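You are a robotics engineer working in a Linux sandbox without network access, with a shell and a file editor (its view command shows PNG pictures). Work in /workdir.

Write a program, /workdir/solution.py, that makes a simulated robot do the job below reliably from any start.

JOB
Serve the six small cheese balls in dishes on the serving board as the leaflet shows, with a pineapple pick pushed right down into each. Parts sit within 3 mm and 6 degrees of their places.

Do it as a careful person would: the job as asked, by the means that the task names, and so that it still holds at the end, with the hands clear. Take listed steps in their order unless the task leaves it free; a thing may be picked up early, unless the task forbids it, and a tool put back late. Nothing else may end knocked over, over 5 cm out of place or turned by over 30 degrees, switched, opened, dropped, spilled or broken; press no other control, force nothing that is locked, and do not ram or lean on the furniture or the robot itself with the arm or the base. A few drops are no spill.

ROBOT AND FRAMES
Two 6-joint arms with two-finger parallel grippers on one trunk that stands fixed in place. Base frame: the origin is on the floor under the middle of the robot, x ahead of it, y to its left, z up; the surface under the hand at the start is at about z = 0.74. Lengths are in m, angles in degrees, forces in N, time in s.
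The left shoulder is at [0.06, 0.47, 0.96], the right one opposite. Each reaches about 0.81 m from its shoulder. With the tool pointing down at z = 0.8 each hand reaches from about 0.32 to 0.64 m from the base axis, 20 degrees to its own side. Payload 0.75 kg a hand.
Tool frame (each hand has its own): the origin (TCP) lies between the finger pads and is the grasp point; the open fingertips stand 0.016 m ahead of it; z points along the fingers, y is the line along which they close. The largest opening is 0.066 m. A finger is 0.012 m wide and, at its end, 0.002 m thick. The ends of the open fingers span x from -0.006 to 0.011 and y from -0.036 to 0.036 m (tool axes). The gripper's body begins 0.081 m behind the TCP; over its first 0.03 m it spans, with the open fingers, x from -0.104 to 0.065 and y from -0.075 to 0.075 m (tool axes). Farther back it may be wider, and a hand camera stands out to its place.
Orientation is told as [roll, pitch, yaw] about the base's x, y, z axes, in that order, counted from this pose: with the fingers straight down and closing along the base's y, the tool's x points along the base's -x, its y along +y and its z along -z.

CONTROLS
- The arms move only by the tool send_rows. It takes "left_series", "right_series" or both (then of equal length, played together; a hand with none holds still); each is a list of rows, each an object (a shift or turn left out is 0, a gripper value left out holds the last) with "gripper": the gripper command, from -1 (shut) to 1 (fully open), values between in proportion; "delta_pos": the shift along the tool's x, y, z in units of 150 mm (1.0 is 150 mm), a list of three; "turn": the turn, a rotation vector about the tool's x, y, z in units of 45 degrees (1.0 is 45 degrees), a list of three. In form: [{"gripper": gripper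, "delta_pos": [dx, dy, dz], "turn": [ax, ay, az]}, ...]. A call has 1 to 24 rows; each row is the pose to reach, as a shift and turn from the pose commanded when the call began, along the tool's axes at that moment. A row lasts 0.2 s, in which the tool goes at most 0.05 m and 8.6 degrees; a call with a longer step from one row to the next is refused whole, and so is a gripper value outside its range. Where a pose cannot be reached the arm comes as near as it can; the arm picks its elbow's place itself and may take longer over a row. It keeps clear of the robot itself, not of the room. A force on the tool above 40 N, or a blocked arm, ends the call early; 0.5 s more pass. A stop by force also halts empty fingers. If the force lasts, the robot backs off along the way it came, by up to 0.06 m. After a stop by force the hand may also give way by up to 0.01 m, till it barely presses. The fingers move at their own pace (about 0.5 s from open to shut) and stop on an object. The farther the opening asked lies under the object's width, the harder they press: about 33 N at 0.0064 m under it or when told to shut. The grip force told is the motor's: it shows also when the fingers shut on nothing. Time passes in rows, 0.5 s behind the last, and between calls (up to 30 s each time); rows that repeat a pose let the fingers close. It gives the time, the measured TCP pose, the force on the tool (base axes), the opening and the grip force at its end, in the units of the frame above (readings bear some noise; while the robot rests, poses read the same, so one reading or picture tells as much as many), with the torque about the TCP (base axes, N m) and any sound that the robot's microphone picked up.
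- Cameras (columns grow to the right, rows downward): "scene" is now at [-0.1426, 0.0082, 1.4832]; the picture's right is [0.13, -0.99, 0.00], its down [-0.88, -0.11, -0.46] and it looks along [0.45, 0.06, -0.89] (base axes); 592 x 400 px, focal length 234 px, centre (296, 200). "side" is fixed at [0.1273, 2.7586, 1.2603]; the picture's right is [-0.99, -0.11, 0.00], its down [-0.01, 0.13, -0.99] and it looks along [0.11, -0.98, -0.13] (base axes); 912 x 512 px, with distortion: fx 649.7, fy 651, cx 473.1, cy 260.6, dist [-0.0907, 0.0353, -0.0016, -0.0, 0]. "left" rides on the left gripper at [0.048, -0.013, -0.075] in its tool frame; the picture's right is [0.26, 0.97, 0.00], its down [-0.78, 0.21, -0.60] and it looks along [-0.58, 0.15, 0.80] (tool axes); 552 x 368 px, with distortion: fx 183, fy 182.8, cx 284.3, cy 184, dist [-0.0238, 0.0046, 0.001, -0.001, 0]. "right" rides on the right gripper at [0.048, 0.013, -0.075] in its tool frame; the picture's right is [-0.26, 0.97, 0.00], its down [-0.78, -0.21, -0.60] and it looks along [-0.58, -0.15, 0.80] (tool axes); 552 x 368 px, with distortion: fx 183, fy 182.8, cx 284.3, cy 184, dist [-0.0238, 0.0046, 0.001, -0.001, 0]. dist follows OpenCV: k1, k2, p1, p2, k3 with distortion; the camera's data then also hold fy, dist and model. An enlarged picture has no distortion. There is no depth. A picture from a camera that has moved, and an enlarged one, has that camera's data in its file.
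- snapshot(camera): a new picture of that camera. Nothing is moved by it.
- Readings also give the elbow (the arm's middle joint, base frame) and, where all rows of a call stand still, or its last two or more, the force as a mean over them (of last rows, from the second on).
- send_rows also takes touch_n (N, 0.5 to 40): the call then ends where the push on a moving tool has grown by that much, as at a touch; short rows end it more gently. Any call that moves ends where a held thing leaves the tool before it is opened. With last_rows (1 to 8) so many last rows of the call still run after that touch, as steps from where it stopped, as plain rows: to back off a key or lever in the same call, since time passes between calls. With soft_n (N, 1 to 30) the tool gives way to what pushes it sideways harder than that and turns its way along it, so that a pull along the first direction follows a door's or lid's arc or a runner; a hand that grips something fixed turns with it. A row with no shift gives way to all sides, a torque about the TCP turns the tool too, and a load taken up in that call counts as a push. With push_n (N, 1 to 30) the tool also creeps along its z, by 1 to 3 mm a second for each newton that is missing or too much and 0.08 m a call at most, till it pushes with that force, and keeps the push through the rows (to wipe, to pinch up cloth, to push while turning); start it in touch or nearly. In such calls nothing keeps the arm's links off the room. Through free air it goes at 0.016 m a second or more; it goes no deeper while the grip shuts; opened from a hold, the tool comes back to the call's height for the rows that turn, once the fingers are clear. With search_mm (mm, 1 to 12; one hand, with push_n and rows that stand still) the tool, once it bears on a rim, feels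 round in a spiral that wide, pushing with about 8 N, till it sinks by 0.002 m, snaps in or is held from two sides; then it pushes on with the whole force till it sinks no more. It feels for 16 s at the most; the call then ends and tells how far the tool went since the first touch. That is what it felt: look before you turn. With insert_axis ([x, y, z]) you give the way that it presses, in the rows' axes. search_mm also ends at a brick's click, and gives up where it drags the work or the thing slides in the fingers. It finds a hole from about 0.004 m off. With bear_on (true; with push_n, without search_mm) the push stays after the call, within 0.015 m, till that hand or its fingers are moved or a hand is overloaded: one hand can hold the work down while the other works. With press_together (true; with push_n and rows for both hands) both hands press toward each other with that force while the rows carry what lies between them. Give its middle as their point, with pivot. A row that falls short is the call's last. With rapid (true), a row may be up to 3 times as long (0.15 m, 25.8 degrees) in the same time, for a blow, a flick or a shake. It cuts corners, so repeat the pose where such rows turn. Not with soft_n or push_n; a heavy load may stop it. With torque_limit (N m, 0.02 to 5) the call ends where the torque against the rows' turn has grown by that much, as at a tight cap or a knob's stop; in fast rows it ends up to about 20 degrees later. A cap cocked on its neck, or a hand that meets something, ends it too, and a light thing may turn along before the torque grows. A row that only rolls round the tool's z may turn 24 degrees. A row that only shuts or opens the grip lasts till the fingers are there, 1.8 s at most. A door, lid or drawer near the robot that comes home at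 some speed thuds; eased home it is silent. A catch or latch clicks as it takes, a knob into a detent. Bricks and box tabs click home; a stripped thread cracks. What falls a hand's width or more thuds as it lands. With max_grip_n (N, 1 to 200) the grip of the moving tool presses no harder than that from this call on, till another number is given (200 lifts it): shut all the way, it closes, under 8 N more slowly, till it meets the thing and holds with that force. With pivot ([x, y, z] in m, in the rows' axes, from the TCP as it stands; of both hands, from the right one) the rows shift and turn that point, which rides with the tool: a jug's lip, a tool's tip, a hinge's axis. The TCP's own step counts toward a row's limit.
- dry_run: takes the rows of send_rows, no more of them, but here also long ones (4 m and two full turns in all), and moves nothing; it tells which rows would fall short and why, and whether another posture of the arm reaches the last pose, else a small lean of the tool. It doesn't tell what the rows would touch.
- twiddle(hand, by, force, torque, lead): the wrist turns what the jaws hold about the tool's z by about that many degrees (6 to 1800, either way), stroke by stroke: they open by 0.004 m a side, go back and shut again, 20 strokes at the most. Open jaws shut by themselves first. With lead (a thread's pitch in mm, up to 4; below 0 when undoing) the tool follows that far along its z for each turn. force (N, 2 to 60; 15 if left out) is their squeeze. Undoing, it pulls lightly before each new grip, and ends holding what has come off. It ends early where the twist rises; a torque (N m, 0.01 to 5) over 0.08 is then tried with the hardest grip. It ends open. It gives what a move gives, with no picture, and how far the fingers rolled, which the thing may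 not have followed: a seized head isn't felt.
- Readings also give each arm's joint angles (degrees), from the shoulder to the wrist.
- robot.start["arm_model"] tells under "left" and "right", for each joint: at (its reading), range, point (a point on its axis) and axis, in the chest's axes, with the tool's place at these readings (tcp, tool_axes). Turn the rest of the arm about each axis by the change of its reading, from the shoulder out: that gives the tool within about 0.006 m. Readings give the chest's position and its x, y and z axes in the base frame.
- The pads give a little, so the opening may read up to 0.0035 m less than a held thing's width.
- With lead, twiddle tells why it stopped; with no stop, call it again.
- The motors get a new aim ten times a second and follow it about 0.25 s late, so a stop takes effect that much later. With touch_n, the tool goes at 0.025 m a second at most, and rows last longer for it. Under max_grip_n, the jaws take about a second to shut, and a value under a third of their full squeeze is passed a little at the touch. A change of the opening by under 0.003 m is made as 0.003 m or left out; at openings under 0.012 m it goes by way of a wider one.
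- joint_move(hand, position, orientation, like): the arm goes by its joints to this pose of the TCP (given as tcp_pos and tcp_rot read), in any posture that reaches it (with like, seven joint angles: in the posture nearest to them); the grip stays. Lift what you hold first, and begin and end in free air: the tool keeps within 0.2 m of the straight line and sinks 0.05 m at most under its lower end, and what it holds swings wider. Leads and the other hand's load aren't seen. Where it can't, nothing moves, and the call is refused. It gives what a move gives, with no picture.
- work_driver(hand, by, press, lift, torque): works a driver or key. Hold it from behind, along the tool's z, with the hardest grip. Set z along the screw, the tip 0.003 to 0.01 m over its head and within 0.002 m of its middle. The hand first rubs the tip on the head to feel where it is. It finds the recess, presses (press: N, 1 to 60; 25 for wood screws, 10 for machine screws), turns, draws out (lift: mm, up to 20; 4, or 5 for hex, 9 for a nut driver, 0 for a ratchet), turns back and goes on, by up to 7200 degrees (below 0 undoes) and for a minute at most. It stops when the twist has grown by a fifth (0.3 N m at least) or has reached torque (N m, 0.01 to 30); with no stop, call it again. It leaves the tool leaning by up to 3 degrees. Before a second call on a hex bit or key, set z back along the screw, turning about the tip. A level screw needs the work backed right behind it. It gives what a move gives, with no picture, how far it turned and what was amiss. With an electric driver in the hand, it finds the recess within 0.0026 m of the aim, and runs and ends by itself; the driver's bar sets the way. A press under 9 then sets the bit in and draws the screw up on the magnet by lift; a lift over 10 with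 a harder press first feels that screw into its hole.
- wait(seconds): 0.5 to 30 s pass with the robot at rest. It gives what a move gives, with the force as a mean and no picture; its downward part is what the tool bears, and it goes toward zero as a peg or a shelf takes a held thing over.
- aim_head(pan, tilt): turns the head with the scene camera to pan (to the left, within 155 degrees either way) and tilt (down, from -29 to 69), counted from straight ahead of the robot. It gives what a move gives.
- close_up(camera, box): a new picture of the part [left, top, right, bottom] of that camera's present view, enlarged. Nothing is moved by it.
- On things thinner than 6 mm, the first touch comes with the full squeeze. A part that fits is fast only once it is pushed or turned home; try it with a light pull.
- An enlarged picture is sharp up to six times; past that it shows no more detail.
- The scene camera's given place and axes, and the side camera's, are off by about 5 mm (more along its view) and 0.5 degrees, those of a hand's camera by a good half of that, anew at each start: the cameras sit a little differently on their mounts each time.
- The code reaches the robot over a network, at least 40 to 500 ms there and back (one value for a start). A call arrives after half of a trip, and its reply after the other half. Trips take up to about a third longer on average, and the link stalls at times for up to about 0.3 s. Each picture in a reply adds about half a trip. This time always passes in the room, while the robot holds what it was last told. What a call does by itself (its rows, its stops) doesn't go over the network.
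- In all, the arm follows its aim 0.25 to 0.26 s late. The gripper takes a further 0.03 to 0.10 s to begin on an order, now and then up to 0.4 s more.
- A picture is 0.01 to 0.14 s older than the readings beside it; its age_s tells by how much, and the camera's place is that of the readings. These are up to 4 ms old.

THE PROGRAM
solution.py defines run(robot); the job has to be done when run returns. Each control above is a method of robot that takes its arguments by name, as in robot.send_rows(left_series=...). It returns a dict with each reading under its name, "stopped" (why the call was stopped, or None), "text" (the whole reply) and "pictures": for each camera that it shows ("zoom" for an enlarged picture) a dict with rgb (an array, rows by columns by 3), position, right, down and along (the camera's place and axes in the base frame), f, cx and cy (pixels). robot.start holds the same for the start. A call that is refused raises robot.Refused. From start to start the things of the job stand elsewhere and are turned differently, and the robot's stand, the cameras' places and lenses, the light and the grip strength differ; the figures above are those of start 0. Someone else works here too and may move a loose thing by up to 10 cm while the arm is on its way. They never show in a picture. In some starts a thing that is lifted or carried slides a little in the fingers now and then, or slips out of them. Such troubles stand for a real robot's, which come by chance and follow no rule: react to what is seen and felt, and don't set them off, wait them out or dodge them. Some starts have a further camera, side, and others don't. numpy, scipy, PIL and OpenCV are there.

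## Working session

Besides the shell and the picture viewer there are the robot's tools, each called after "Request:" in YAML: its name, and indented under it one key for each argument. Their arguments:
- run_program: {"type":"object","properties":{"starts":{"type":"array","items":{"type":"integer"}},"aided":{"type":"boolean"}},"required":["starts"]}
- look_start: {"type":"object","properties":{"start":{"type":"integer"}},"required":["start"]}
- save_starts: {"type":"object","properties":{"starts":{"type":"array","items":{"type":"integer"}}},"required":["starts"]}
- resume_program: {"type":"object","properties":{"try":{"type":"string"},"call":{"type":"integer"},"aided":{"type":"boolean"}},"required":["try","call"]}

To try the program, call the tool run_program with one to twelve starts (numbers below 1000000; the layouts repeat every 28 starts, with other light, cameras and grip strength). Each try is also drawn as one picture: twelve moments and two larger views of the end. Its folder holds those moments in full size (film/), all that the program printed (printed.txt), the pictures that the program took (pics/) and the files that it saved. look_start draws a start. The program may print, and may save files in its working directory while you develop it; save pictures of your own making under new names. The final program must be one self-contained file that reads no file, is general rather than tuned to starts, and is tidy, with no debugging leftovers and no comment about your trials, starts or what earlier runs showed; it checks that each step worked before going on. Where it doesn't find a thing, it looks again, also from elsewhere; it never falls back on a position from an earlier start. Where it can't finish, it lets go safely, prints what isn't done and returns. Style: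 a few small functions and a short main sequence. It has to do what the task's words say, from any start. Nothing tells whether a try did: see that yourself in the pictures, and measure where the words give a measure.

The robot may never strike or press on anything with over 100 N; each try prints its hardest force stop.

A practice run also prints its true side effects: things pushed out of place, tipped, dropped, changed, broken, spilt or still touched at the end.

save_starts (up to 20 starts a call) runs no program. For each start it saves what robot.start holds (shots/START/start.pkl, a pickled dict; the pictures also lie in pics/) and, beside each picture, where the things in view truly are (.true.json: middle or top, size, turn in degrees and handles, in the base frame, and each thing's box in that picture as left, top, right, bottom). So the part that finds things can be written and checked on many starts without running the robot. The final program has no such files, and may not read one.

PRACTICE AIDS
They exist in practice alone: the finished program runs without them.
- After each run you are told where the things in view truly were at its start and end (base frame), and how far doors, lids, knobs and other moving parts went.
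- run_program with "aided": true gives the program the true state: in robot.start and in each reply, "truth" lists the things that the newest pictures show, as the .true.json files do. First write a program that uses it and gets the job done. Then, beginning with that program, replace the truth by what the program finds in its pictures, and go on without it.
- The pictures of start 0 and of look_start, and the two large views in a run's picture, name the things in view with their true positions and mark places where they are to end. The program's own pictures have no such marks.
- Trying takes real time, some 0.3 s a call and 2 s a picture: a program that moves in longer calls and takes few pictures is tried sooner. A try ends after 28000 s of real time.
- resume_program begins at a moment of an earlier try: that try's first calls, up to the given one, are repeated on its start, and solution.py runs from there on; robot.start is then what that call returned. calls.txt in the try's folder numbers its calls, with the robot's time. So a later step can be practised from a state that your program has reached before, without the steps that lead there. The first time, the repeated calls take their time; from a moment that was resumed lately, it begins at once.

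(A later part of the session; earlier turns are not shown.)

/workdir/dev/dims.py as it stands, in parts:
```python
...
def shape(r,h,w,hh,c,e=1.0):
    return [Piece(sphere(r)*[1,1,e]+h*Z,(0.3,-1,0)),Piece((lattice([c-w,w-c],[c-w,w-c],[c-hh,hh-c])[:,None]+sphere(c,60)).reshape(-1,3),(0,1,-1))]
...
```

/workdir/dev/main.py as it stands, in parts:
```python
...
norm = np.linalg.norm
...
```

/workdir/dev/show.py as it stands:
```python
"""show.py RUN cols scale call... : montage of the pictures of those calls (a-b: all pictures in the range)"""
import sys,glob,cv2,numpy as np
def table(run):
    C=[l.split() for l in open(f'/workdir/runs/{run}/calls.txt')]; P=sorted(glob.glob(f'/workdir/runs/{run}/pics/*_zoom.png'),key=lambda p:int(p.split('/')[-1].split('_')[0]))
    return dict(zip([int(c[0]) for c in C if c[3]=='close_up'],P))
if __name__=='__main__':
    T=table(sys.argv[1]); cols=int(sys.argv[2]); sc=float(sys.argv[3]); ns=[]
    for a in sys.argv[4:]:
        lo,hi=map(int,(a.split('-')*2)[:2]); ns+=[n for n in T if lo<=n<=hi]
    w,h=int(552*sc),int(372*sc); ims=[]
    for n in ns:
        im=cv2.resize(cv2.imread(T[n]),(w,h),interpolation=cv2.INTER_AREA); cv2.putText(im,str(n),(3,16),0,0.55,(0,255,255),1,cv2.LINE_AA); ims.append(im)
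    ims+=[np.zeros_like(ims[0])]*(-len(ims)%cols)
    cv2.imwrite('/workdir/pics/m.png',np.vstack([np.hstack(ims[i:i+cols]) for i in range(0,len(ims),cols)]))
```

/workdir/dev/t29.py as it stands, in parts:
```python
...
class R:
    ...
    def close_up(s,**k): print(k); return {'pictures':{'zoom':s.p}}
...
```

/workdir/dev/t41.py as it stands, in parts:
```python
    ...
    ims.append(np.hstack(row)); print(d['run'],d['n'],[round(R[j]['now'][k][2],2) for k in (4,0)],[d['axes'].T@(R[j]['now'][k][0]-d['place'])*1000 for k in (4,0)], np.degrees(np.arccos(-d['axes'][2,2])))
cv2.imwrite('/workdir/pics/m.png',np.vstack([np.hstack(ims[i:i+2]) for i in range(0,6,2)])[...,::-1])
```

```bash
mkdir -p /workdir/dev/ends && cd /workdir && cat > dev/judge.py <<'EOF'
"""judge.py FILE: each line 'START | board x y deg | d x y ... | P x y C x y R x y | k x y z deg ...'"""
import sys,numpy as np
for line in open(sys.argv[1]):
    if not line.strip(): continue
    s,b,d,f,k=[t.split() for t in line.split('|')]
    bx,by,deg=map(float,b); a=np.radians(deg); R=np.array([[np.cos(a),-np.sin(a)],[np.sin(a),np.cos(a)]])
    c=np.array([bx,by])-0.03*R[:,0]
    seats={(x,y):c+R@[x,y] for x in(-.078,0,.078) for y in(.038,-.038)}
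    want={(-.078,.038):'R',(0,.038):'P',(.078,.038):'C',(-.078,-.038):'P',(0,-.038):'C',(.078,-.038):'R'}
    def near(p):
        key=min(seats,key=lambda q:np.linalg.norm(seats[q]-p)); return key,1e3*np.linalg.norm(seats[key]-p)
    D=[near(p) for p in np.array(d,float).reshape(-1,2)]
    B=[(f[i],*near(np.array(f[i+1:i+3],float))) for i in range(0,len(f),3)]
    K=np.array(k,float).reshape(-1,3)
    print(s[0],'dishes',len({q for q,_ in D}),'max %.1f'%max(e for _,e in D),'| flavours',sum(want[q]==n for n,q,_ in B),'max %.1f'%max(e for *_,e in B),
          '| picks max %.1f'%max(near(p[:2])[1] for p in K),'turn',np.round((K[:,2]-deg+45)%90-45))
EOF
cat > dev/ends/032.txt <<'EOF'
393|.43 .02 -90|.391 .049 .467 .129 .392 -.028 .468 .05 .393 .129 .468 -.028|P .393 .129 C .468 -.027 R .467 .127 R .392 -.029 P .468 .051 C .391 .049|.468 .051 1 .391 .049 0 .392 -.029 0
395|.425 .085 24|.342 .006 .485 .07 .381 .108 .453 .138 .413 .038 .312 .075|P .382 .107 C .453 .139 R .484 .071 R .311 .076 P .342 .006 C .412 .038|.342 .006 -69 .412 .038 -156 .382 .107 -66
398|.418 .027 152|.357 .015 .46 .046 .393 .082 .424 -.022 .494 -.059 .529 .008|P .424 -.022 C .462 .046 R .394 .082 R .494 -.058 P .529 .009 C .356 .014|.529 .009 -28 .462 .046 -27 .356 .014 -28
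400|.502 .052 -34|.434 .145 .391 .082 .499 .1 .564 .056 .456 .037 .52 -.007|P .497 .101 C .563 .056 R .519 -.007 R .433 .145 P .39 .081 C .455 .037|.39 .081 -33 .455 .037 -33 .519 -.007 -33
402|.426 .021 16.4|.409 -.023 .461 .071 .386 .05 .481 -.001 .332 -.046 .312 .027|P .332 -.045 C .408 -.023 R .31 .027 R .481 -.001 P .386 .05 C .461 .071|.481 -.001 -74 .386 .05 -73 .31 .027 17
405|.528 .038 -26|.448 .119 .484 .017 .517 .085 .586 .051 .414 .05 .554 -.017|P .518 .084 C .586 .052 R .447 .119 R .553 -.018 P .413 .051 C .483 .017|.413 .051 -26 .483 .017 -26 .553 -.018 -26
407|.411 .035 -9|.453 -.01 .376 .002 .465 .065 .299 .015 .311 .089 .386 .077|P .387 .077 C .465 .065 R .31 .088 R .453 -.01 P .299 .015 C .376 .002|.376 .002 -8 .465 .065 -9 .453 -.01 -9
409|.415 .048 -126|.463 .05 .401 .096 .355 .032 .509 .112 .449 .159 .416 -.012|P .462 .05 C .402 .096 R .355 .032 R .509 .112 P .448 .158 C .416 -.013|.355 .032 -37 .462 .05 -36 .402 .096 -36
414|.392 .075 -169|.428 .043 .491 .132 .353 .03 .413 .119 .504 .058 .337 .105|P .428 .043 C .414 .119 R .338 .105 R .505 .058 P .491 .132 C .352 .03|.505 .058 11 .491 .132 10 .414 .119 10
417|.35 .012 -97|.308 -.031 .383 -.041 .391 .036 .316 .045 .401 .115 .326 .123|P .327 .122 C .316 .045 R .402 .115 R .307 -.032 P .391 .036 C .382 -.042|.316 .045 -96 .307 -.032 -96 .391 .036 -6
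419|.422 .023 2|.391 -.015 .468 .063 .389 .061 .313 -.016 .313 .059 .47 -.012|P .391 .061 C .468 .064 R .313 .06 R .472 -.012 P .314 -.017 C .393 -.015|.393 -.015 -88 .313 .06 -88 .391 .061 2
EOF
python3 dev/judge.py dev/ends/032.txt
cat > dev/endpics.py <<'EOF'
import sys,glob,cv2,numpy as np
ims=[]
for run in sorted(glob.glob(f'/workdir/runs/{sys.argv[1]}_start*')):
    f=sorted(glob.glob(run+'/film/*.png'))[-1]; im=cv2.imread(f); h,w=im.shape[:2]
    c=im[int(h*.38):int(h*.68),int(w*.36):int(w*.66)]
    c=cv2.resize(c,(400,270),interpolation=cv2.INTER_CUBIC); cv2.putText(c,run.split('start')[-1],(3,18),0,0.6,(0,255,255),2); ims.append(c)
ims+=[np.zeros_like(ims[0])]*(-len(ims)%4)
cv2.imwrite('/workdir/pics/m.png',np.vstack([np.hstack(ims[i:i+4]) for i in range(0,len(ims),4)]))
print(im.shape)
EOF
python3 dev/endpics.py 032; grep -n -i -E "left the|stopped" runs/032_start412/calls.txt | head; head -5 runs/032_start412/calls.txt
```

```text
393 dishes 6 max 1.4 | flavours 6 max 1.4 | picks max 1.4 turn [1. 0. 0.]
395 dishes 6 max 1.4 | flavours 6 max 1.2 | picks max 1.1 turn [-3.  0.  0.]
398 dishes 6 max 3.0 | flavours 6 max 3.0 | picks max 2.7 turn [0. 1. 0.]
400 dishes 6 max 1.2 | flavours 6 max 1.7 | picks max 1.7 turn [1. 1. 1.]
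402 dishes 6 max 2.0 | flavours 6 max 2.0 | picks max 2.0 turn [-0.  1.  1.]
405 dishes 6 max 1.8 | flavours 6 max 2.0 | picks max 1.7 turn [0. 0. 0.]
407 dishes 6 max 1.3 | flavours 6 max 1.5 | picks max 0.6 turn [1. 0. 0.]
409 dishes 6 max 1.9 | flavours 6 max 1.5 | picks max 1.4 turn [-1.  0.  0.]
414 dishes 6 max 2.0 | flavours 6 max 1.9 | picks max 1.0 turn [ 0. -1. -1.]
417 dishes 6 max 1.6 | flavours 6 max 2.4 | picks max 1.4 turn [1. 1. 1.]
419 dishes 6 max 3.6 | flavours 6 max 2.8 | picks max 2.8 turn [0. 0. 0.]
(400, 640, 3)
1 1.9 s joint_move
2 3.1 s joint_move
3 4.3 s aim_head
4 4.4 s close_up
5 4.7 s close_up
```

View /workdir/pics/m.png

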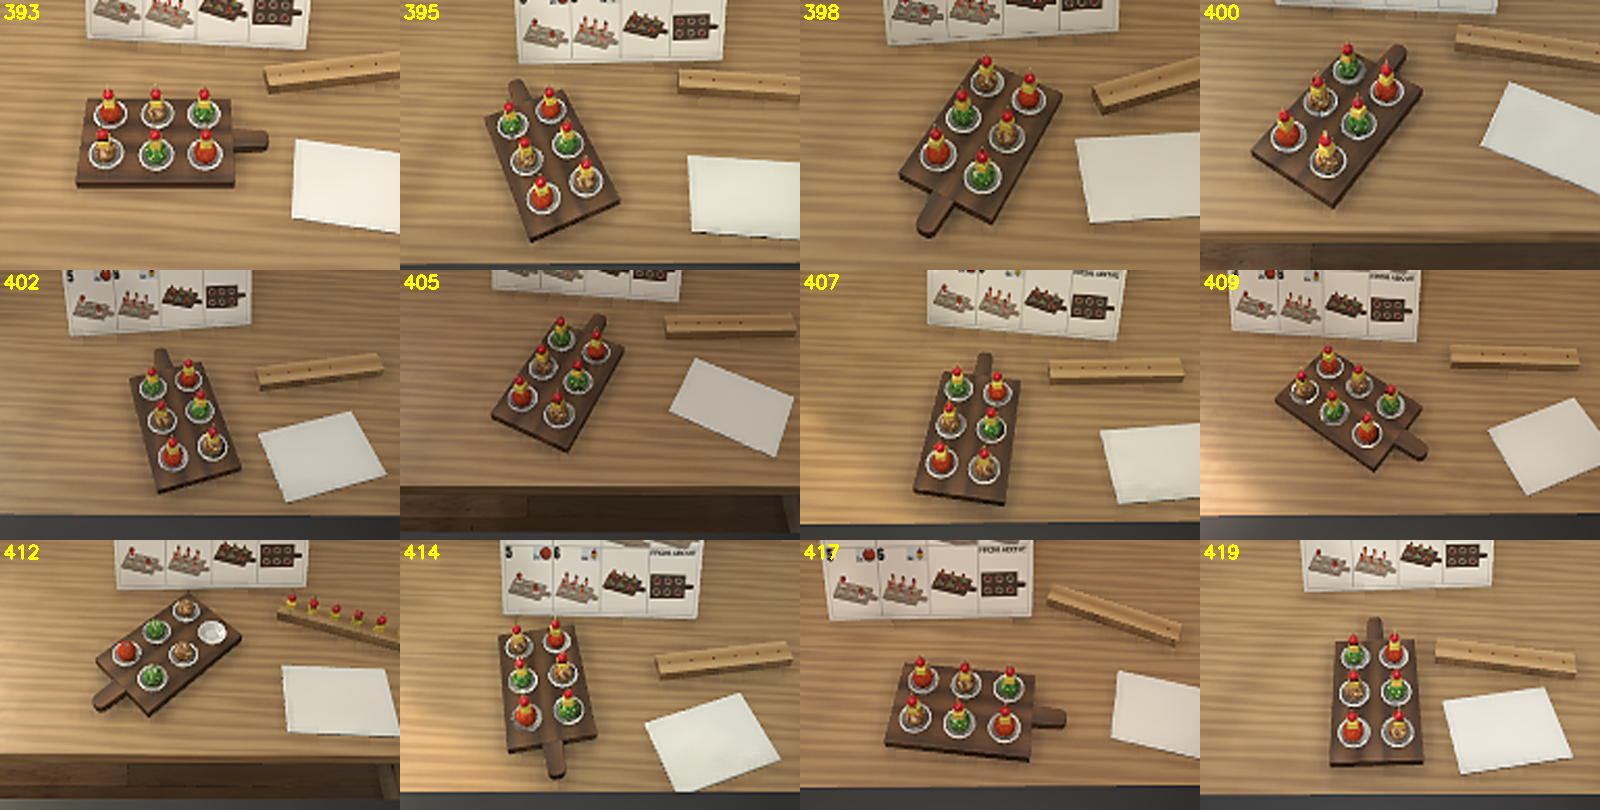

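```bash
cd /workdir && cat > dev/judge2.py <<'EOF'
"""range of the worst part distance over board poses that round to the told one, weighted by fitting the dishes' play"""
import sys,numpy as np
rng=np.random.default_rng(0)
S=np.array([(x,y) for x in(-.078,0,.078) for y in(.038,-.038)])
for line in open(sys.argv[1]):
    s,b,d,f,k=[t.split() for t in line.split('|')]
    b=np.array(b,float); b[2]=round(b[2]); D=np.array(d,float).reshape(-1,2)
    B=np.array([f[i+1:i+3] for i in range(0,len(f),3)],float); K=np.array(k,float).reshape(-1,3)[:,:2]
    P=np.r_[D,B,K]; n=200000
    bb=b+(rng.random((n,3))-.5)*[.001,.001,1]; a=np.radians(bb[:,2]); c,sn=np.cos(a)[:,None],np.sin(a)[:,None]
    Q=P+(rng.random((n,len(P),2))-.5)*.001-bb[:,None,:2]
    L=np.stack([c*Q[...,0]+sn*Q[...,1]+.03,-sn*Q[...,0]+c*Q[...,1]],-1)
    idx=np.linalg.norm(L[0][:,None]-S,axis=-1).argmin(1); E=1e3*np.linalg.norm(L-S[idx],axis=-1)
    ok=E[:,:6].max(1)<2.4
    print(s[0],'dish range %.1f-%.1f'%(E[:,:6].max(1).min(),E[:,:6].max(1).max()),'food range %.1f-%.1f'%(E[:,6:].max(1).min(),E[:,6:].max(1).max()),
      '| given dishes within their play (%d): food median %.1f, share over 3 mm %.3f'%(ok.sum(),np.median(E[ok,6:].max(1)),(E[ok,6:].max(1)>3).mean()))
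EOF
python3 dev/judge2.py dev/ends/032.txt; awk '$2>1150 && $2<1345' runs/032_start412/calls.txt | awk '{printf "%s:%s:%s ",$1,$2,substr($4,1,5)}'; ls runs/032_start412/pics | sed -n 1,6p; ls runs/032_start412/pics | wc -l
```

```text
393 dish range 0.9-3.6 food range 1.1-3.6 | given dishes within their play (163234): food median 2.0, share over 3 mm 0.002
395 dish range 0.8-3.3 food range 0.6-2.8 | given dishes within their play (190002): food median 1.6, share over 3 mm 0.000
398 dish range 1.6-5.0 food range 1.9-4.6 | given dishes within their play (9146): food median 2.8, share over 3 mm 0.232
400 dish range 0.5-3.2 food range 1.0-3.5 | given dishes within their play (189810): food median 2.1, share over 3 mm 0.005
402 dish range 1.1-3.5 food range 1.1-3.7 | given dishes within their play (139450): food median 2.3, share over 3 mm 0.031
405 dish range 0.8-3.4 food range 1.1-3.7 | given dishes within their play (169599): food median 2.2, share over 3 mm 0.014
407 dish range 0.8-2.9 food range 0.7-3.6 | given dishes within their play (197128): food median 1.7, share over 3 mm 0.007
409 dish range 0.9-3.7 food range 0.8-3.1 | given dishes within their play (131114): food median 1.9, share over 3 mm 0.000
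414 dish range 1.1-3.5 food range 0.7-3.6 | given dishes within their play (140779): food median 1.9, share over 3 mm 0.003
417 dish range 0.7-3.1 food range 1.2-4.3 | given dishes within their play (186660): food median 2.5, share over 3 mm 0.150
419 dish range 1.5-5.8 food range 1.2-4.9 | given dishes within their play (4318): food median 2.1, share over 3 mm 0.001
578:1150.2:send_ 579:1150.3:close 580:1152.8:send_ 581:1154.5:send_ 582:1156.1:send_ 583:1156.2:close 584:1158.3:send_ 585:1159.9:send_ 586:1161.5:send_ 587:1161.6:close 588:1164.0:send_ 589:1165.6:send_ 590:1167.2:send_ 591:1167.3:close 592:1169.5:send_ 593:1171.1:send_ 594:1172.7:send_ 595:1172.8:close 596:1174.8:send_ 597:1176.4:send_ 598:1178.3:send_ 599:1178.4:close 600:1180.4:send_ 601:1182.0:send_ 602:1183.7:send_ 603:1184.5:send_ 604:1187.1:send_ 605:1187.2:close 606:1187.7:close 607:1192.6:send_ 608:1196.0:send_ 609:1197.6:send_ 610:1198.4:send_ 611:1198.5:close 612:1200.5:send_ 613:1202.7:send_ 614:1204.3:send_ 615:1206.6:send_ 616:1208.6:send_ 617:1211.3:send_ 618:1212.3:send_ 619:1214.7:send_ 620:1216.5:send_ 621:1221.2:send_ 622:1223.2:send_ 623:1224.1:joint 624:1224.1:close 625:1228.9:close 626:1229.3:close 627:1230.6:close 628:1235.6:send_ 629:1235.7:close 630:1240.4:send_ 631:1241.3:joint 632:1245.1:send_ 633:1245.2:close 634:1250.3:send_ 635:1251.2:joint 636:1255.6:send_ 637:1258.2:send_ 638:1258.3:close 639:1264.5:send_ 640:1266.9:send_ 641:1267.8:joint 642:1272.2:send_ 643:1274.8:send_ 644:1274.9:close 645:1281.1:send_ 646:1283.5:send_ 647:1284.4:joint 648:1288.8:send_ 649:1290.2:send_ 650:1290.2:close 651:1295.8:send_ 652:1297.2:send_ 653:1298.1:joint 654:1302.5:send_ 655:1303.9:send_ 656:1303.9:close 657:1306.2:send_ 658:1308.5:send_ 659:1313.0:send_ 660:1314.1:send_ 661:1315.1:joint 662:1315.1:close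 663:1319.5:close 664:1320.0:close 665:1321.1:close 666:1326.1:send_ 667:1326.2:close 668:1331.0:send_ 669:1331.9:joint 670:1335.7:send_ 671:1335.7:close 672:1340.7:send_ 673:1341.6:joint 000_left.json
000_left.png
000_right.json
000_right.png
000_scene.json
000_scene.png
450
```

```bash
cd /workdir && cat > dev/judge3.py <<'EOF'
import sys,numpy as np
np.set_printoptions(precision=1,suppress=True,linewidth=200)
S=np.array([(x,y) for x in(-.078,0,.078) for y in(.038,-.038)])
for line in open(sys.argv[1]):
    s,b,d,f,k=[t.split() for t in line.split('|')]
    if len(sys.argv)>2 and s[0] not in sys.argv[2:]: continue
    b=np.array(b,float); D=np.array(d,float).reshape(-1,2)
    B=np.array([f[i+1:i+3] for i in range(0,len(f),3)],float)
    a=np.radians(b[2]); R=np.array([[np.cos(a),-np.sin(a)],[np.sin(a),np.cos(a)]]); seats=b[:2]+(S-[.03,0])@R.T
    for n,P in(('dish',D),('ball',B)):
        o=np.array([1e3*(P[np.linalg.norm(P-q,axis=1).argmin()]-q) for q in seats]); print(s[0],n,*o,'mean',o.mean(0))
EOF
python3 dev/judge3.py dev/ends/032.txt 398 417 419 402; python3 dev/show.py 032_start412 3 0.8 605-629
```

```text
398 dish [-1.5 -1.7] [-2.2 -1.8] [-2.6 -1.4] [-2.3 -0.5] [-0.8 -1. ] [-0.5 -1.1] mean [-1.7 -1.2]
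398 ball [-1.5 -0.7] [-2.2 -0.8] [-2.6 -1.4] [-0.3 -0.5] [-1.8 -2. ] [ 0.5 -1.1] mean [-1.3 -1.1]
402 dish [0.3 0. ] [-1.1 -0.1] [-0.5  1. ] [1.1 0.9] [-0.3 -0. ] [-1.8  0.9] mean [-0.4  0.5]
402 ball [-1.7  0. ] [-1.1  0.9] [-0.5  1. ] [0.1 0.9] [-0.3 -0. ] [-1.8  0.9] mean [-0.9  0.6]
417 dish [0.1 0.4] [ 0.6 -0.8] [-0.4 -1.1] [ 0.1 -1.4] [ 1.1 -0.7] [1.6 0. ] mean [ 0.5 -0.6]
417 ball [1.1 0.4] [ 1.6 -1.8] [-0.4 -1.1] [ 0.1 -1.4] [ 0.1 -1.7] [ 0.6 -1. ] mean [ 0.5 -1.1]
419 dish [0.3 1.8] [-2.4  2.7] [-1.7  1.1] [-2.3  1. ] [-0.6  0.3] [-1.3  1.3] mean [-1.4  1.4]
419 ball [0.3 2.8] [-1.4  1.7] [0.3 1.1] [-0.3  1. ] [-0.6  1.3] [0.7 1.3] mean [-0.2  1.5]
```

View /workdir/pics/m.png

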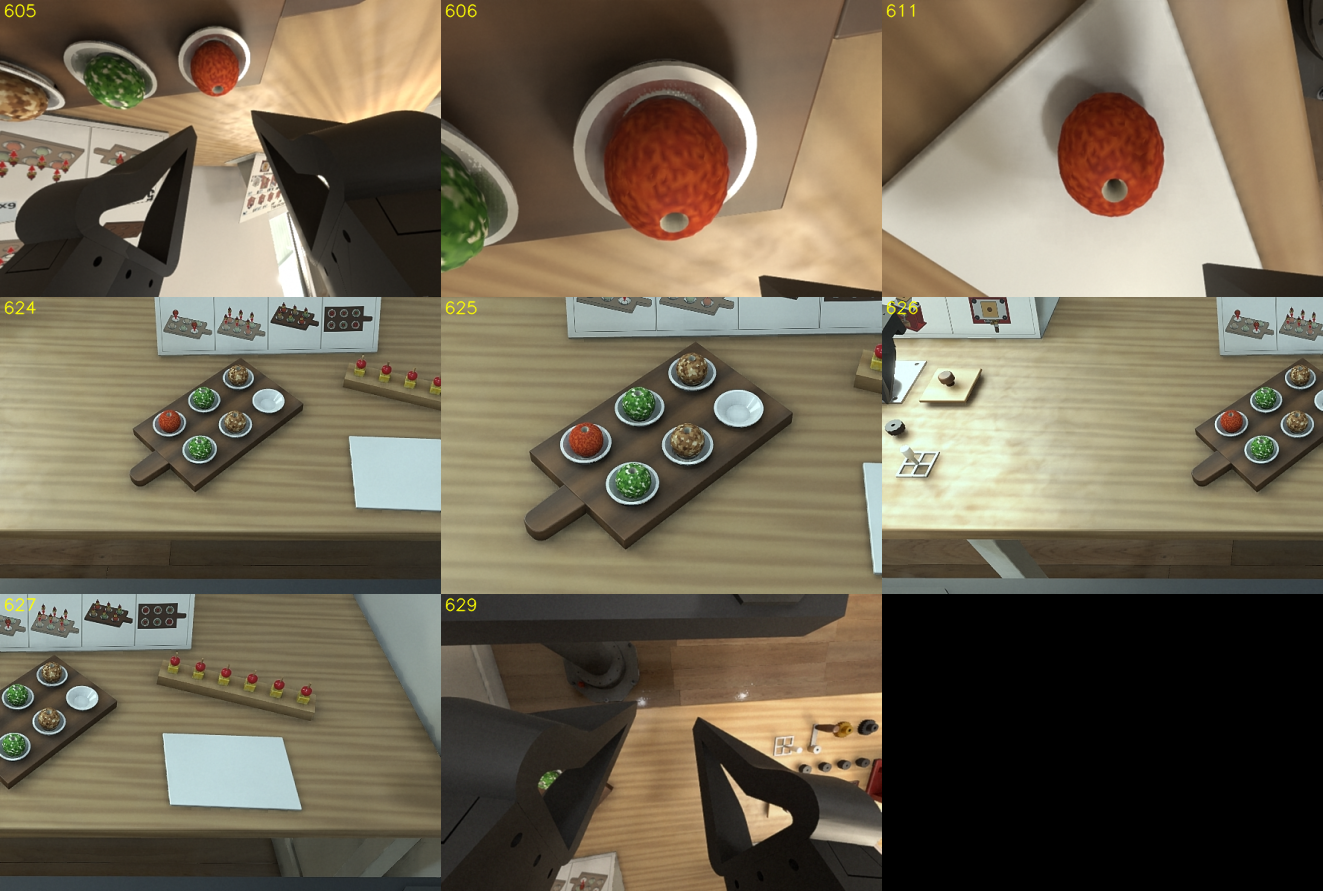

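```bash
cd /workdir && for r in runs/0{19,20,21,22,23,24,25,26,27,28,29,30,31,32}_*; do [ -f $r/printed.txt ] || continue; f=$r/printed.txt; [ -f $r/out.txt ] && f=$r/out.txt; echo "$(basename $r) slips $(grep -c -E 'Trouble.*(left the tool|slipped out)' $f) $(grep -h -E 'Not done' $f | cut -c1-50)"; done | grep -v 'slips 0 $' | paste - - | column -t -s$'\t' | head -50; cat dev/harness.py | head -90
```

```text
"""dev only: logs calls, fits and truth comparisons"""
import sys,pickle,time,os,traceback
import numpy as np, cv2
np.set_printoptions(suppress=True,precision=1,linewidth=170)
import main as M
class Rec:
    def __init__(s,robot): s._r=robot; s.start=dict(robot.start); s.Refused=robot.Refused; s.log=[]; s.truth=robot.start.get('truth'); s.t=0
    def __getattr__(s,n):
        def f(**k):
            r=getattr(s._r,n)(**k); s.log.append((n,k,{a:b for a,b in r.items() if a!='pictures'}))
            if 'pictures' in r and r['pictures'] and 'truth' in r: s.truth=r['truth']
            s.t=r.get('time',s.t)
            if r.get('stopped'): print('   STOPPED',len(s.log),r['text'][:400].replace('\n',' | '))
            else:
                for line in r.get('text','').split('\n'):
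                    if any(w in line.lower() for w in ('short','sound','heard','thud','slid','slip')): print('   TEXT',len(s.log),line[:200])
            return r
        return f
def overlay(view,items):
    im=np.clip(view.rgb*(0.65+0.35*view.clear[...,None]),0,255).astype(np.uint8)
    for shape,fit in items:
        P=view.trace(shape,fit.place,fit.axes,200 if len(shape)>3 else 50)[0]
        for u in view.pixels(P):
            if abs(u).max()<1e4: cv2.circle(im,(int(u[0]*16),int(u[1]*16)),12,(0,255,255),-1,cv2.LINE_AA,4)
    return im
def label(shape):
    if len(shape)>3: return 'board'
    if len(shape)==3: return 'cherry++'
    for n in ('RIM','COAT','CHERRY','LEAFLET','RECESS','HOLE'):
        if np.array_equal(shape[0].cloud,getattr(M,n).cloud): return n.lower()+('+' if len(shape)>1 else '')
    return 'fingers'
TRUE={'rim':('dish',0.009),'coat':('ball',-0.002),'cherry':('pineapple',-0.0075),'board':('board',0.009)}
def restore(r,st):
    """a Job in a saved state"""
    for side,a in zip(M.SHOULDERS,st['arms']):
        v=a['lens']; r.start.setdefault('pictures',{})
        r.start['pictures']=dict(r.start['pictures'] or {}); r.start['pictures'][side]=dict(rgb=v.rgb,position=v.eye,right=v.axes[:,0],down=v.axes[:,1],along=v.axes[:,2],f=v.f,cx=v.centre[0]+.5,cy=v.centre[1]+.5)
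    if 'left_tcp_pos' not in r.start: r.start.update({k:v for k,v in r.wait(seconds=0.5).items() if k!='pictures'})
    job=M.Job(r); job.__dict__.update(st['job'])
    for arm,a in zip(job.arms,st['arms']): arm.__dict__.update(a); arm.note(r.start)
    return job
def run(robot,patch=None,main=None):
    sys.stdout=open('out.txt','w',buffering=1); os.makedirs('fits',exist_ok=True)
    r=Rec(robot); t0=time.time(); quiet=[0]; saved=[]
    locate=M.locate; views={}
    def loc(view,shape,guess,spread,*grain,**kw):
        f=locate(view,shape,guess,spread,*grain,**kw)
        if quiet[0]: return f
        n=len(r.log); name=label(shape); err=''
        key=TRUE.get(name.rstrip('+'))
        if r.truth and key:
            T=[(np.array(t['centre'])+key[1]*M.Z-(0.03*np.array([np.cos(np.radians(t['yaw'])),np.sin(np.radians(t['yaw'])),0]) if name=='board' else 0),t) for t in r.truth if key[0] in t['name']]
            if T: p,t=min(T,key=lambda a:M.norm(a[0]-f.place)); err='| true %s err %s tilt %s yaw %s'%(p*1000,(f.place-p)*1000,t['tilt'],t['yaw'])
        print('   %d %s q%.2f d%s turn%s %s'%(n,name,f.quality,(f.place-guess.place)*1000,np.degrees(M.turn_of(f.axes@guess.axes.T)),err))
        views.setdefault(n,[]).append((shape,f)); cv2.imwrite('fits/%04d.jpg'%n,overlay(view,views[n])[...,::-1])
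        saved.append((n,name,view.eye,view.axes,guess.place,guess.axes,spread,grain,tuple(f)))
        return f
    M.locate=loc
    def hush(owner,name):
        g=getattr(owner,name)
        def f(*a,**k):
            quiet[0]+=1
            try: return g(*a,**k)
            finally: quiet[0]-=1
        setattr(owner,name,f)
    hush(M,'find_board'); hush(M.Job,'poses'); hush(M,'lying_pick')
    hush(M,'tipped_dish'); td=M.tipped_dish
    def td2(view,*a):
        f=td(view,*a); n=len(r.log); print('   %d tipped q%.2f %s tilt %.0f az %.0f'%(n,f.quality,f.place*1000,np.degrees(M.tilt(f.axes)),np.degrees(np.arctan2(f.axes[1,2],f.axes[0,2]))))
        views.setdefault(n,[]).append(([M.RIM,M.BOWL],f)); cv2.imwrite('fits/%04d.jpg'%n,overlay(view,views[n][-1:])[...,::-1])
        return f
    M.tipped_dish=td2
    lp=M.lying_pick
    def lp2(view,cherry,*a):
        f=lp(view,cherry,*a)
        if not quiet[0]:
            n=len(r.log); print('   %d lying q%.2f %s tilt %.0f az %.0f'%(n,f.quality,f.place*1000,np.degrees(M.tilt(f.axes)),np.degrees(np.arctan2(f.axes[1,2],f.axes[0,2]))))
            views.setdefault(n,[]).append((M.PICK.shape,f)); cv2.imwrite('fits/%04d.jpg'%n,overlay(view,views[n][-1:])[...,::-1])
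        return f
    M.lying_pick=lp2
    ba=M.ball_axes
    def ba2(view,centre,*a):
        o=ba(view,centre,*a)
        if M.tilt(o)>0.1: print('   %d ball_axes tilt %.0f az %.0f'%(len(r.log),np.degrees(M.tilt(o)),np.degrees(np.arctan2(o[1,2],o[0,2]))))
        return o
    M.ball_axes=ba2
    def after(owner,name,show):
        g=getattr(owner,name)
        def f(*a,**k):
            o=g(*a,**k); print('[%d %.0fs %.0fs] %s'%(len(r.log),r.t,time.time()-t0,name),show(o,*a)); return obash: column: command not found
```

```bash
cd /workdir && for r in runs/0{19,20,21,22,23,24,25,26,27,28,29,30,31,32}_*; do [ -f $r/printed.txt ] || continue; f=$r/printed.txt; [ -f $r/out.txt ] && f=$r/out.txt; echo "$(basename $r) slips $(grep -c -E 'Trouble.*(left the tool|slipped out)' $f) $(grep -h -E 'Not done' $f | cut -c1-50)"; done | grep -v 'slips 0 $' | paste - - | head -50; sed -n 90,170p dev/harness.py; awk '$1>=1' runs/032_start395/calls.txt | tail -1
```

```text
019_start19 slips 0 Not done: dish on 1 seats, and what follows.	020_start19 slips 0 Not done: pick on 3 seats, and what follows.
020_start7 slips 0 Not done: paprika ball on 1 seats, and what follow	021_start1 slips 1 Not done: pecan ball on 1 seats, and what follows.
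021_start10 slips 0 Not done: pecan ball on 1 seats, and what follows.	021_start7 slips 2 
022_start10 slips 1 	022_start17 slips 1 
022_start4 slips 1 	023_start196 slips 2 
023_start205 slips 1 	023_start214 slips 2 Not done: dish on 1 seats, and what follows.
024_start13 slips 1 Not done: dish on 2 seats, and what follows.	024_start18 slips 3 
024_start2 slips 0 Not done: dish on 1 seats, and what follows.	024_start22 slips 1 
024_start6 slips 0 Not done: dish on 2 seats, and what follows.	024_start8 slips 0 Not done: dish on 1 seats, and what follows.
024_start9 slips 1 	025_start20 slips 2 
025_start23 slips 3 	025_start26 slips 0 Not done: dish on 3 seats, and what follows.
026_start1 slips 3 Not done: pick on 2 seats, and what follows.	026_start11 slips 2 Not done: paprika ball on 1 seats, and what follow
026_start13 slips 0 Not done: chive ball on 1 seats, and what follows.	026_start14 slips 2 Not done: paprika ball on 1 seats, and what follow
026_start19 slips 0 Not done: pecan ball on 1 seats, and what follows.	026_start2 slips 0 Not done: paprika ball on 1 seats, and what follow
026_start23 slips 0 Not done: pecan ball on 1 seats, and what follows.	026_start5 slips 0 Not done: chive ball on 1 seats, and what follows.
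026_start7 slips 1 Not done: pick on 1 seats, and what follows.	026_start9 slips 0 Not done: pick on 2 seats, and what follows.
027_start1 slips 0 Not done: paprika ball on 1 seats, and what follow	027_start12 slips 0 Not done: pick on 1 seats, and what follows.
027_start14 slips 2 Not done: paprika ball on 1 seats, and what follow	027_start4 slips 0 Not done: pick on 1 seats, and what follows.
027_start5 slips 1 	027_start9 slips 2 Not done: pick on 1 seats, and what follows.
028_start281 slips 0 Not done: pecan ball on 1 seats, and what follows.	028_start288 slips 1 
028_start294 slips 1 	028_start300 slips 1 Not done: pick on 1 seats, and what follows.
029_start300 slips 1 Not done: dish on 1 seats, and what follows.	031_start300 slips 1 
032_start412 slips 3 Not done: paprika ball on 1 seats, and what follow	
            o=g(*a,**k); print('[%d %.0fs %.0fs] %s'%(len(r.log),r.t,time.time()-t0,name),show(o,*a)); return o
        setattr(owner,name,f)
    after(M.Job,'find_board',lambda o,j:(j.board.place*1000,round(np.degrees(M.heading(j.board.axes)),1),round(float(j.board.quality),2)))
    after(M.Job,'survey',lambda o,j,*a:' '.join('%s(%d,%d,%d,%d)'%(p.name[:5]+'_'*int(M.tilt(p.axes)>M.FALLEN),*p.place*1000,p.quality*100) for p in j.parts))
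    after(M.Job,'choose',lambda o,j,*a:'NO MOVE' if not o else '%s %s %s lean %d seat %d goal %d'%(o[1].side,o[2].name+(' FALLEN%d'%np.degrees(M.tilt(o[2].axes)) if M.tilt(o[2].axes)>M.FALLEN and not o[1].load else ''),o[2].place*1000,round(np.degrees(o[3])),o[4],o[5]))
    after(M.Job,'misfit',lambda o,j,*a:'%.2f %s'%(o,j.layers))
    after(M.Arm,'learn',lambda o,a,*b:(a.side,o,np.degrees(a.errors[:9]),a.errors[9:]*1000))
    grip=M.Arm.grip
    def g(a,w,**k):
        grip(a,w,**k); print('   %d grip %.1f -> %.1f at %s q %s'%(len(r.log),w*1000,a.width*1000,a.place*1000,np.degrees(a.q).round()))
    M.Arm.grip=g
    go=M.Arm.go
    def g2(a,place,axes,within=0.003,*b,**k):
        n=len(r.log)
        try: return go(a,place,axes,within,*b,**k)
        finally:
            if within<0.002 or len(r.log)-n>3: print('   %d go x%d miss %s'%(len(r.log),len(r.log)-n,(a.place-place)*1000))
    M.Arm.go=g2
    if patch: patch(M,r)
    try: (main or M.run)(r)
    except Exception: traceback.print_exc(file=sys.stdout)
    finally:
        print('END calls',len(r.log),'sim',r.t,'real',round(time.time()-t0))
        pickle.dump(r.log,open('log.pkl','wb')); pickle.dump(saved,open('fits.pkl','wb'))

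def layout_of(r):
    from layouts import layout
    b=[t for t in r.start['truth'] if 'board' in t['name']][0]['centre']
    return min(range(28),key=lambda s:M.norm(np.array([t for t in layout(s) if 'board' in t['name']][0]['centre'])-b))
def dropper(plan,seats=(0,3)):
    """short job with parts let fall on the way; plan: {(layer, nth put): share of the way}"""
    def patch(M,r):
        M.STEPS[:]=[('dish',M.DISH,seats),('pecan ball',M.BALL,seats),('pick',M.PICK,seats)]
        M.Job.review=lambda j:None
        put=M.Job.put; count=M.Counter()
        def p(j,arm,seat,final):
            kind=arm.load.kind; count[kind.layer]+=1; share=plan.get((kind.layer,count[kind.layer]))
            if share is not None:
                goal=j.seat(seat,kind); (c,),(hand,)=j.postures(arm,kind,goal,j.board.axes,[arm.lean],True)
                j.park(but=arm); at=(1-share)*arm.place+share*goal; at[2]=kind.travel
                arm.rise(kind.travel); arm.step(at,hand if share>0.4 else arm.axes); arm.load=None; arm.grip(0.05)
                print('   %d DROPPED at'%len(r.log),arm.place*1000); raise M.Trouble('dropped on purpose')
            return put(j,arm,seat,final)
        M.Job.put=p
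    return patch
def keep_states(M,r):
    adv=M.Job.advance; states={}
    def a(j,*s):
        states[len(r.log)]=pickle.dumps(dict(job={k:v for k,v in j.__dict__.items() if k not in('robot','arms','lens')},
            arms=[{k:v for k,v in x.__dict__.items() if k not in('robot','on_snap','lens')} for x in j.arms]))
        pickle.dump(states,open('states.pkl','wb')); return adv(j,*s)
    M.Job.advance=a
def mixed(robot,plans):
    def patch(M,r):
        s=layout_of(r); print('layout',s)
        if s in plans: dropper(plans[s])(M,r)
    run(robot,patch)

def dish_drops(most=7,after=2):
    """dishes only, let fall again and again over the board"""
    def patch(M,r):
        M.STEPS[:]=[('dish',M.DISH,range(6))]; M.Job.review=lambda j:None
        rng=np.random.default_rng(int(abs(r.start['left_tcp_pos'][1])*1e5)+int(r.start['left_tcp_pos'][0]*1e4)); put=M.Job.put; drops=[0]; rest=[0]
        def p(j,arm,seat,final):
            rest[0]+=1
            if len(j.dished())>=after and drops[0]<most and rng.random()<0.65 and j.troubles<2:
                for _ in range(100):
                    at=j.board.place+j.board.axes@(rng.uniform(-1,1,3)*[0.14,0.095,0]); at[2]=M.DISH.seated
                    (c,),(hand,)=j.postures(arm,M.DISH,at,j.board.axes,[arm.lean],True)
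                    if c<20: break
                at[2]=M.DISH.travel; drops[0]+=1
                j.park(but=arm); arm.rise(M.DISH.travel); arm.step(at,hand); arm.load=None; arm.grip(0.066)
                j.park(); j.table_view(0.03)
                T=min((t for t in r.truth if 'dish' in t['name']),key=lambda t:M.norm((np.array(t['centre'])-at)*[1,1,.01])-0.03*(t['centre'][2]>.762 or t['tilt']>5))
                print('DROP %d at %s -> %s tilt %s board %s'%(len(r.log),at*1000,np.array(T['centre'])*1000,T['tilt'],((np.array(T['centre'])-j.board.place)@j.board.axes*1000).round()))
                j.troubles=0; raise M.Trouble('dropped on purpose')
            return put(j,arm,seat,final)
        M.Job.put=p
    return patch

def food_drops(balls=2,picks=3):
988 1801.7 s joint_move
```

```bash
cd /workdir && cat > solution.py <<'EOF'
import time
def run(robot):
    print(robot.start['text'][:600])
    for n in range(14):
        r=robot.close_up(camera='scene',box=[240,130,460,279])
        print(n,r.get('time'),[(t['centre'],t['tilt']) for t in r.get('truth',[]) if 'paprika' in t['name']])
        time.sleep(0.15)
EOF
```

```text
(no output)
```

Request:
resume_program:
  try: "032_start412"
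  call: 617
  aided: true

```text
start 412: the program ran to its end; ended at 1215 s after 14 calls; force stops 0; side effects: none; picture: runs/033_start412/film.png
truly, at the start (base frame, m): serving board middle [0.486, 0.053, 0.749], turned 133.0 degrees; tasting dish middle [0.366, 0.434, 0.749], turned 146.0 degrees; pecan cheese ball middle [0.367, -0.214, 0.762], turned -92.0 degrees; tasting dish middle [0.375, 0.338, 0.749], turned 171.0 degrees; chive cheese ball middle [0.439, -0.217, 0.762], turned -92.0 degrees; tasting dish middle [0.58, 0.393, 0.749], turned 163.0 degrees; paprika cheese ball middle [0.364, -0.282, 0.762], turned -92.0 degrees; tasting dish middle [0.5, 0.295, 0.749], turned -90.0 degrees; paprika cheese ball middle [0.361, -0.35, 0.762], turned -92.0 degrees; tasting dish middle [0.779, 0.367, 0.749], turned 112.0 degrees; pecan cheese ball middle [0.433, -0.353, 0.762], turned -92.0 degrees; tasting dish middle [0.598, 0.306, 0.749], turned 78.0 degrees; chive cheese ball middle [0.436, -0.285, 0.762], turned -92.0 degrees; pineapple pick middle [0.605, -0.219, 0.775], turned -109.0 degrees; pineapple pick middle [0.591, -0.262, 0.775], turned -109.0 degrees; pineapple pick middle [0.576, -0.304, 0.775], turned -109.0 degrees
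truly, at the end (base frame, m): serving board middle [0.486, 0.053, 0.749], turned 134.0 degrees; tasting dish middle [0.481, 0.114, 0.76], turned 70.0 degrees; pecan cheese ball middle [0.588, 0.0, 0.775], turned -37.0 degrees; tasting dish middle [0.534, 0.058, 0.76], turned 114.0 degrees; chive cheese ball middle [0.533, 0.059, 0.775], turned -104.0 degrees; tasting dish middle [0.532, -0.052, 0.76], turned 93.0 degrees; paprika cheese ball middle [0.481, 0.113, 0.775], turned -128.0 degrees; tasting dish middle [0.479, 0.004, 0.76], turned 135.0 degrees; paprika cheese ball middle [0.114, -0.136, 0.065], turned -166.0 degrees; tasting dish middle [0.427, 0.061, 0.76], turned 110.0 degrees; pecan cheese ball middle [0.48, 0.005, 0.775], turned -100.0 degrees; tasting dish middle [0.588, 0.0, 0.76], turned 30.0 degrees; chive cheese ball middle [0.426, 0.06, 0.775], turned -111.0 degrees; pineapple pick middle [0.605, -0.219, 0.775], turned -109.0 degrees; pineapple pick middle [0.591, -0.262, 0.775], turned -109.0 degrees; pineapple pick middle [0.576, -0.304, 0.775], turned -109.0 degrees
time: 1211.3
left_tcp_pos: [0.2985, 0.4697, 1.047]
left_tcp_rot: [-0.1, 0.8, 0.1]
left_wrist_force: [-0.1, -0.4, 0.0]
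left_ft_torque: [0.01, 0.01, -0.02]
left_grip_width: 0.0407
left_grip_force: 0.0
left_joint angles: [0.0, -22.2, 0.0, 114.8, 0.1, 88.2, 0.1]
left_elbow: [0.0019, 0.47, 1.26]
right_tcp_pos: [0.367, -0.3542, 0.8446]
right_tcp_rot: [0.5, -27.4, 67.7]
right_wrist_force: [-2.7, 0.3, -0.9]
right_ft_torque: [-0.06, -0.16, -0.18]
right_grip_width: 0.0097
right_grip_force: 0.0
right_joint angles: [6.3, 4.9, 0.0, 135.7, 45.5, 34.8, -98.5]
right_elbow: [0.145, -0.4612, 1.2541]
right joint
0 None [([0.481, 0.113, 0.775], 0), ([0.114, -0.136, 0.065], 43)]
1 None [([0.481, 0.113, 0.775], 0), ([0.114, -0.136, 0.065], 43)]
2 None [([0.481, 0.113, 0.775], 0), ([0.114, -0.136, 0.065], 43)]
3 None [([0.481, 0.113, 0.775], 0), ([0.114, -0.136, 0.065], 43)]
4 None [([0.481, 0.113, 0.775], 0), ([0.114, -0.136, 0.065], 43)]
5 None [([0.481, 0.113, 0.775], 0), ([0.114, -0.136, 0.065], 43)]
6 None [([0.481, 0.113, 0.775], 0), ([0.114, -0.136, 0.065], 43)]
7 None [([0.481, 0.113, 0.775], 0), ([0.114, -0.136, 0.065], 43)]
8 None [([0.481, 0.113, 0.775], 0), ([0.114, -0.136, 0.065], 43)]
9 None [([0.481, 0.113, 0.775], 0), ([0.114, -0.136, 0.065], 43)]
10 None [([0.481, 0.113, 0.775], 0), ([0.114, -0.136, 0.065], 43)]
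11 None [([0.481, 0.113, 0.775], 0), ([0.114, -0.136, 0.065], 43)]
12 None [([0.481, 0.113, 0.775], 0), ([0.114, -0.136, 0.065], 43)]
13 None [([0.481, 0.113, 0.775], 0), ([0.114, -0.136, 0.065], 43)]
```

```bash
cd /workdir && cp dev/main_v10.py solution.py
```

```text
(no output)
```

```bash
cd /workdir && cmp solution.py dev/main_v10.py && cmp solution.py runs/032_start412/solution.py && echo restored; python3 - <<'EOF'
C=[l.split() for l in open('/workdir/runs/032_start395/calls.txt')]
print([(int(c[0]),float(c[1])) for c in C if c[3]=='joint_move'])
EOF
```

```text
restored
[(1, 2.4), (2, 3.6), (27, 57.2), (52, 117.3), (203, 374.5), (283, 516.9), (309, 563.4), (426, 745.8), (456, 813.5), (487, 867.9), (514, 922.6), (547, 981.0), (572, 1031.5), (593, 1075.9), (633, 1149.3), (688, 1246.5), (714, 1290.2), (785, 1415.1), (818, 1487.2), (839, 1535.9), (892, 1633.0), (928, 1695.2), (952, 1740.1), (988, 1801.7)]
```

```bash
cd /workdir && python3 dev/show.py 032_start395 7 0.42 716-840
```

```text
(no output)
```

View /workdir/pics/m.png

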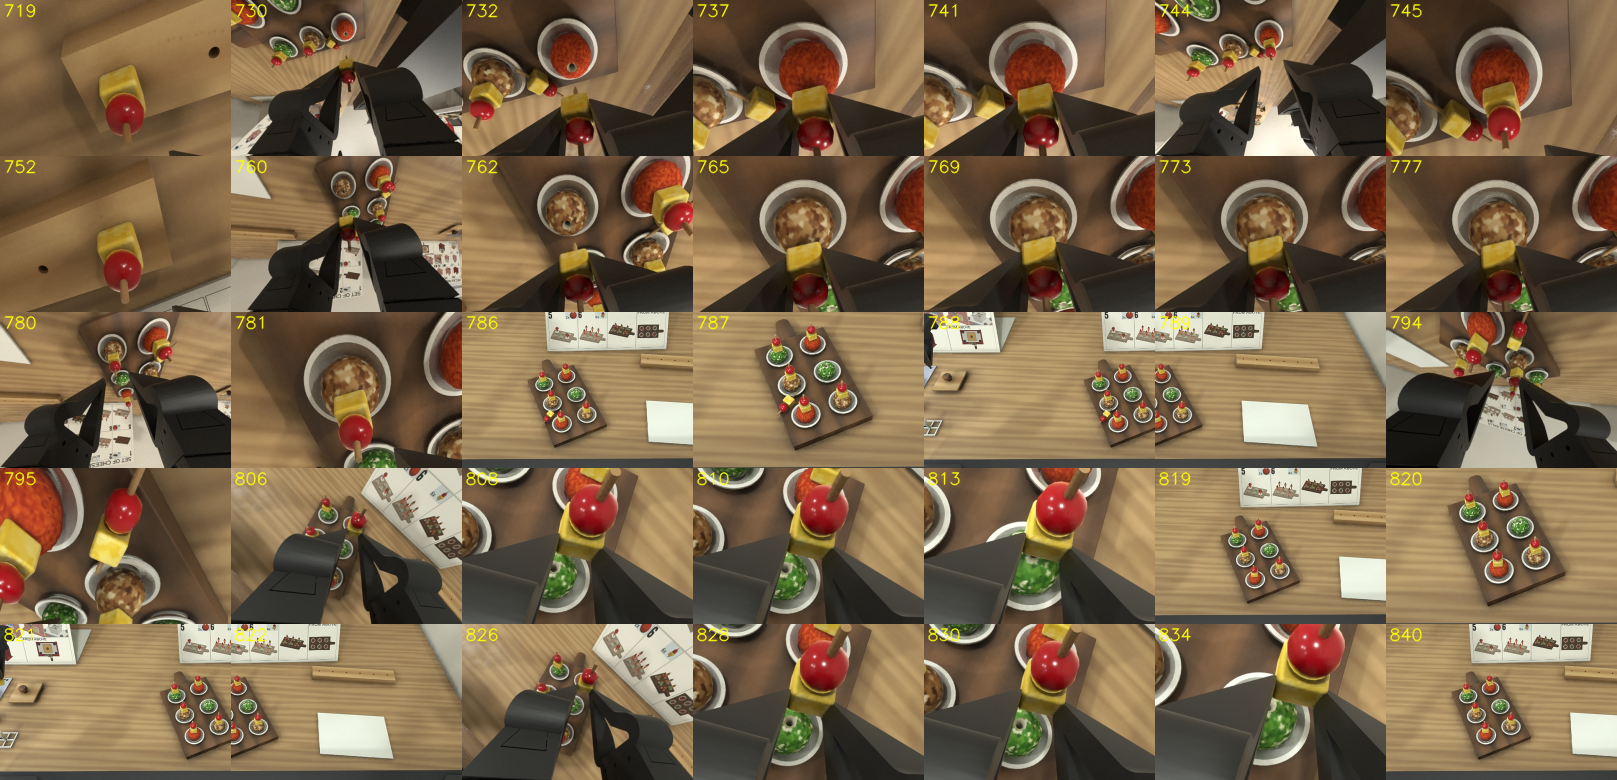

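```bash
cd /workdir && python3 dev/show.py 032_start395 7 0.42 596-714; awk '$1>=596 && $1<=714 {printf "%s:%.1f:%s ",$1,$2-p,substr($4,1,1)} {p=$2}' runs/032_start395/calls.txt
```

```text
596:0.4:c 597:1.7:c 598:7.7:s 599:4.4:s 600:1.1:s 601:0.1:c 602:2.0:s 603:1.6:s 604:1.5:s 605:0.1:c 606:1.9:s 607:0.1:c 608:2.4:s 609:1.5:s 610:1.6:s 611:1.6:s 612:1.7:s 613:2.4:s 614:0.0:c 615:2.1:s 616:1.6:s 617:1.7:s 618:1.8:s 619:1.2:s 620:1.8:s 621:1.2:s 622:1.8:s 623:0.7:s 624:1.8:s 625:0.7:s 626:1.7:s 627:1.2:s 628:2.4:s 629:2.4:s 630:4.3:s 631:4.4:s 632:1.1:s 633:0.8:j 634:0.1:c 635:4.6:c 636:0.3:c 637:2.0:c 638:8.2:s 639:2.0:s 640:1.9:s 641:0.8:s 642:0.0:c 643:2.2:s 644:2.8:s 645:1.7:s 646:2.2:s 647:2.9:s 648:4.4:s 649:2.9:s 650:0.1:c 651:2.1:s 652:0.0:c 653:2.5:s 654:2.4:s 655:0.0:c 656:2.0:s 657:1.6:s 658:1.7:s 659:1.8:s 660:1.7:s 661:0.1:c 662:2.1:s 663:1.6:s 664:1.5:s 665:0.0:c 666:2.2:s 667:1.5:s 668:0.1:c 669:2.1:s 670:1.5:s 671:1.6:s 672:0.0:c 673:2.1:s 674:0.1:c 675:2.1:s 676:0.0:c 677:2.2:s 678:1.6:s 679:1.6:s 680:1.8:s 681:2.3:s 682:0.1:c 683:0.2:c 684:3.2:s 685:4.3:s 686:4.4:s 687:1.1:s 688:0.9:j 689:4.3:s 690:2.6:s 691:1.7:s 692:0.7:s 693:0.1:c 694:0.2:c 695:2.0:s 696:1.6:s 697:1.5:s 698:2.7:s 699:1.6:s 700:1.5:s 701:1.7:s 702:1.5:s 703:1.8:s 704:1.7:s 705:1.6:s 706:0.0:c 707:1.5:s 708:2.4:s 709:0.0:c 710:0.2:c 711:3.0:s 712:4.4:s 713:2.5:s 714:0.9:j 
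```

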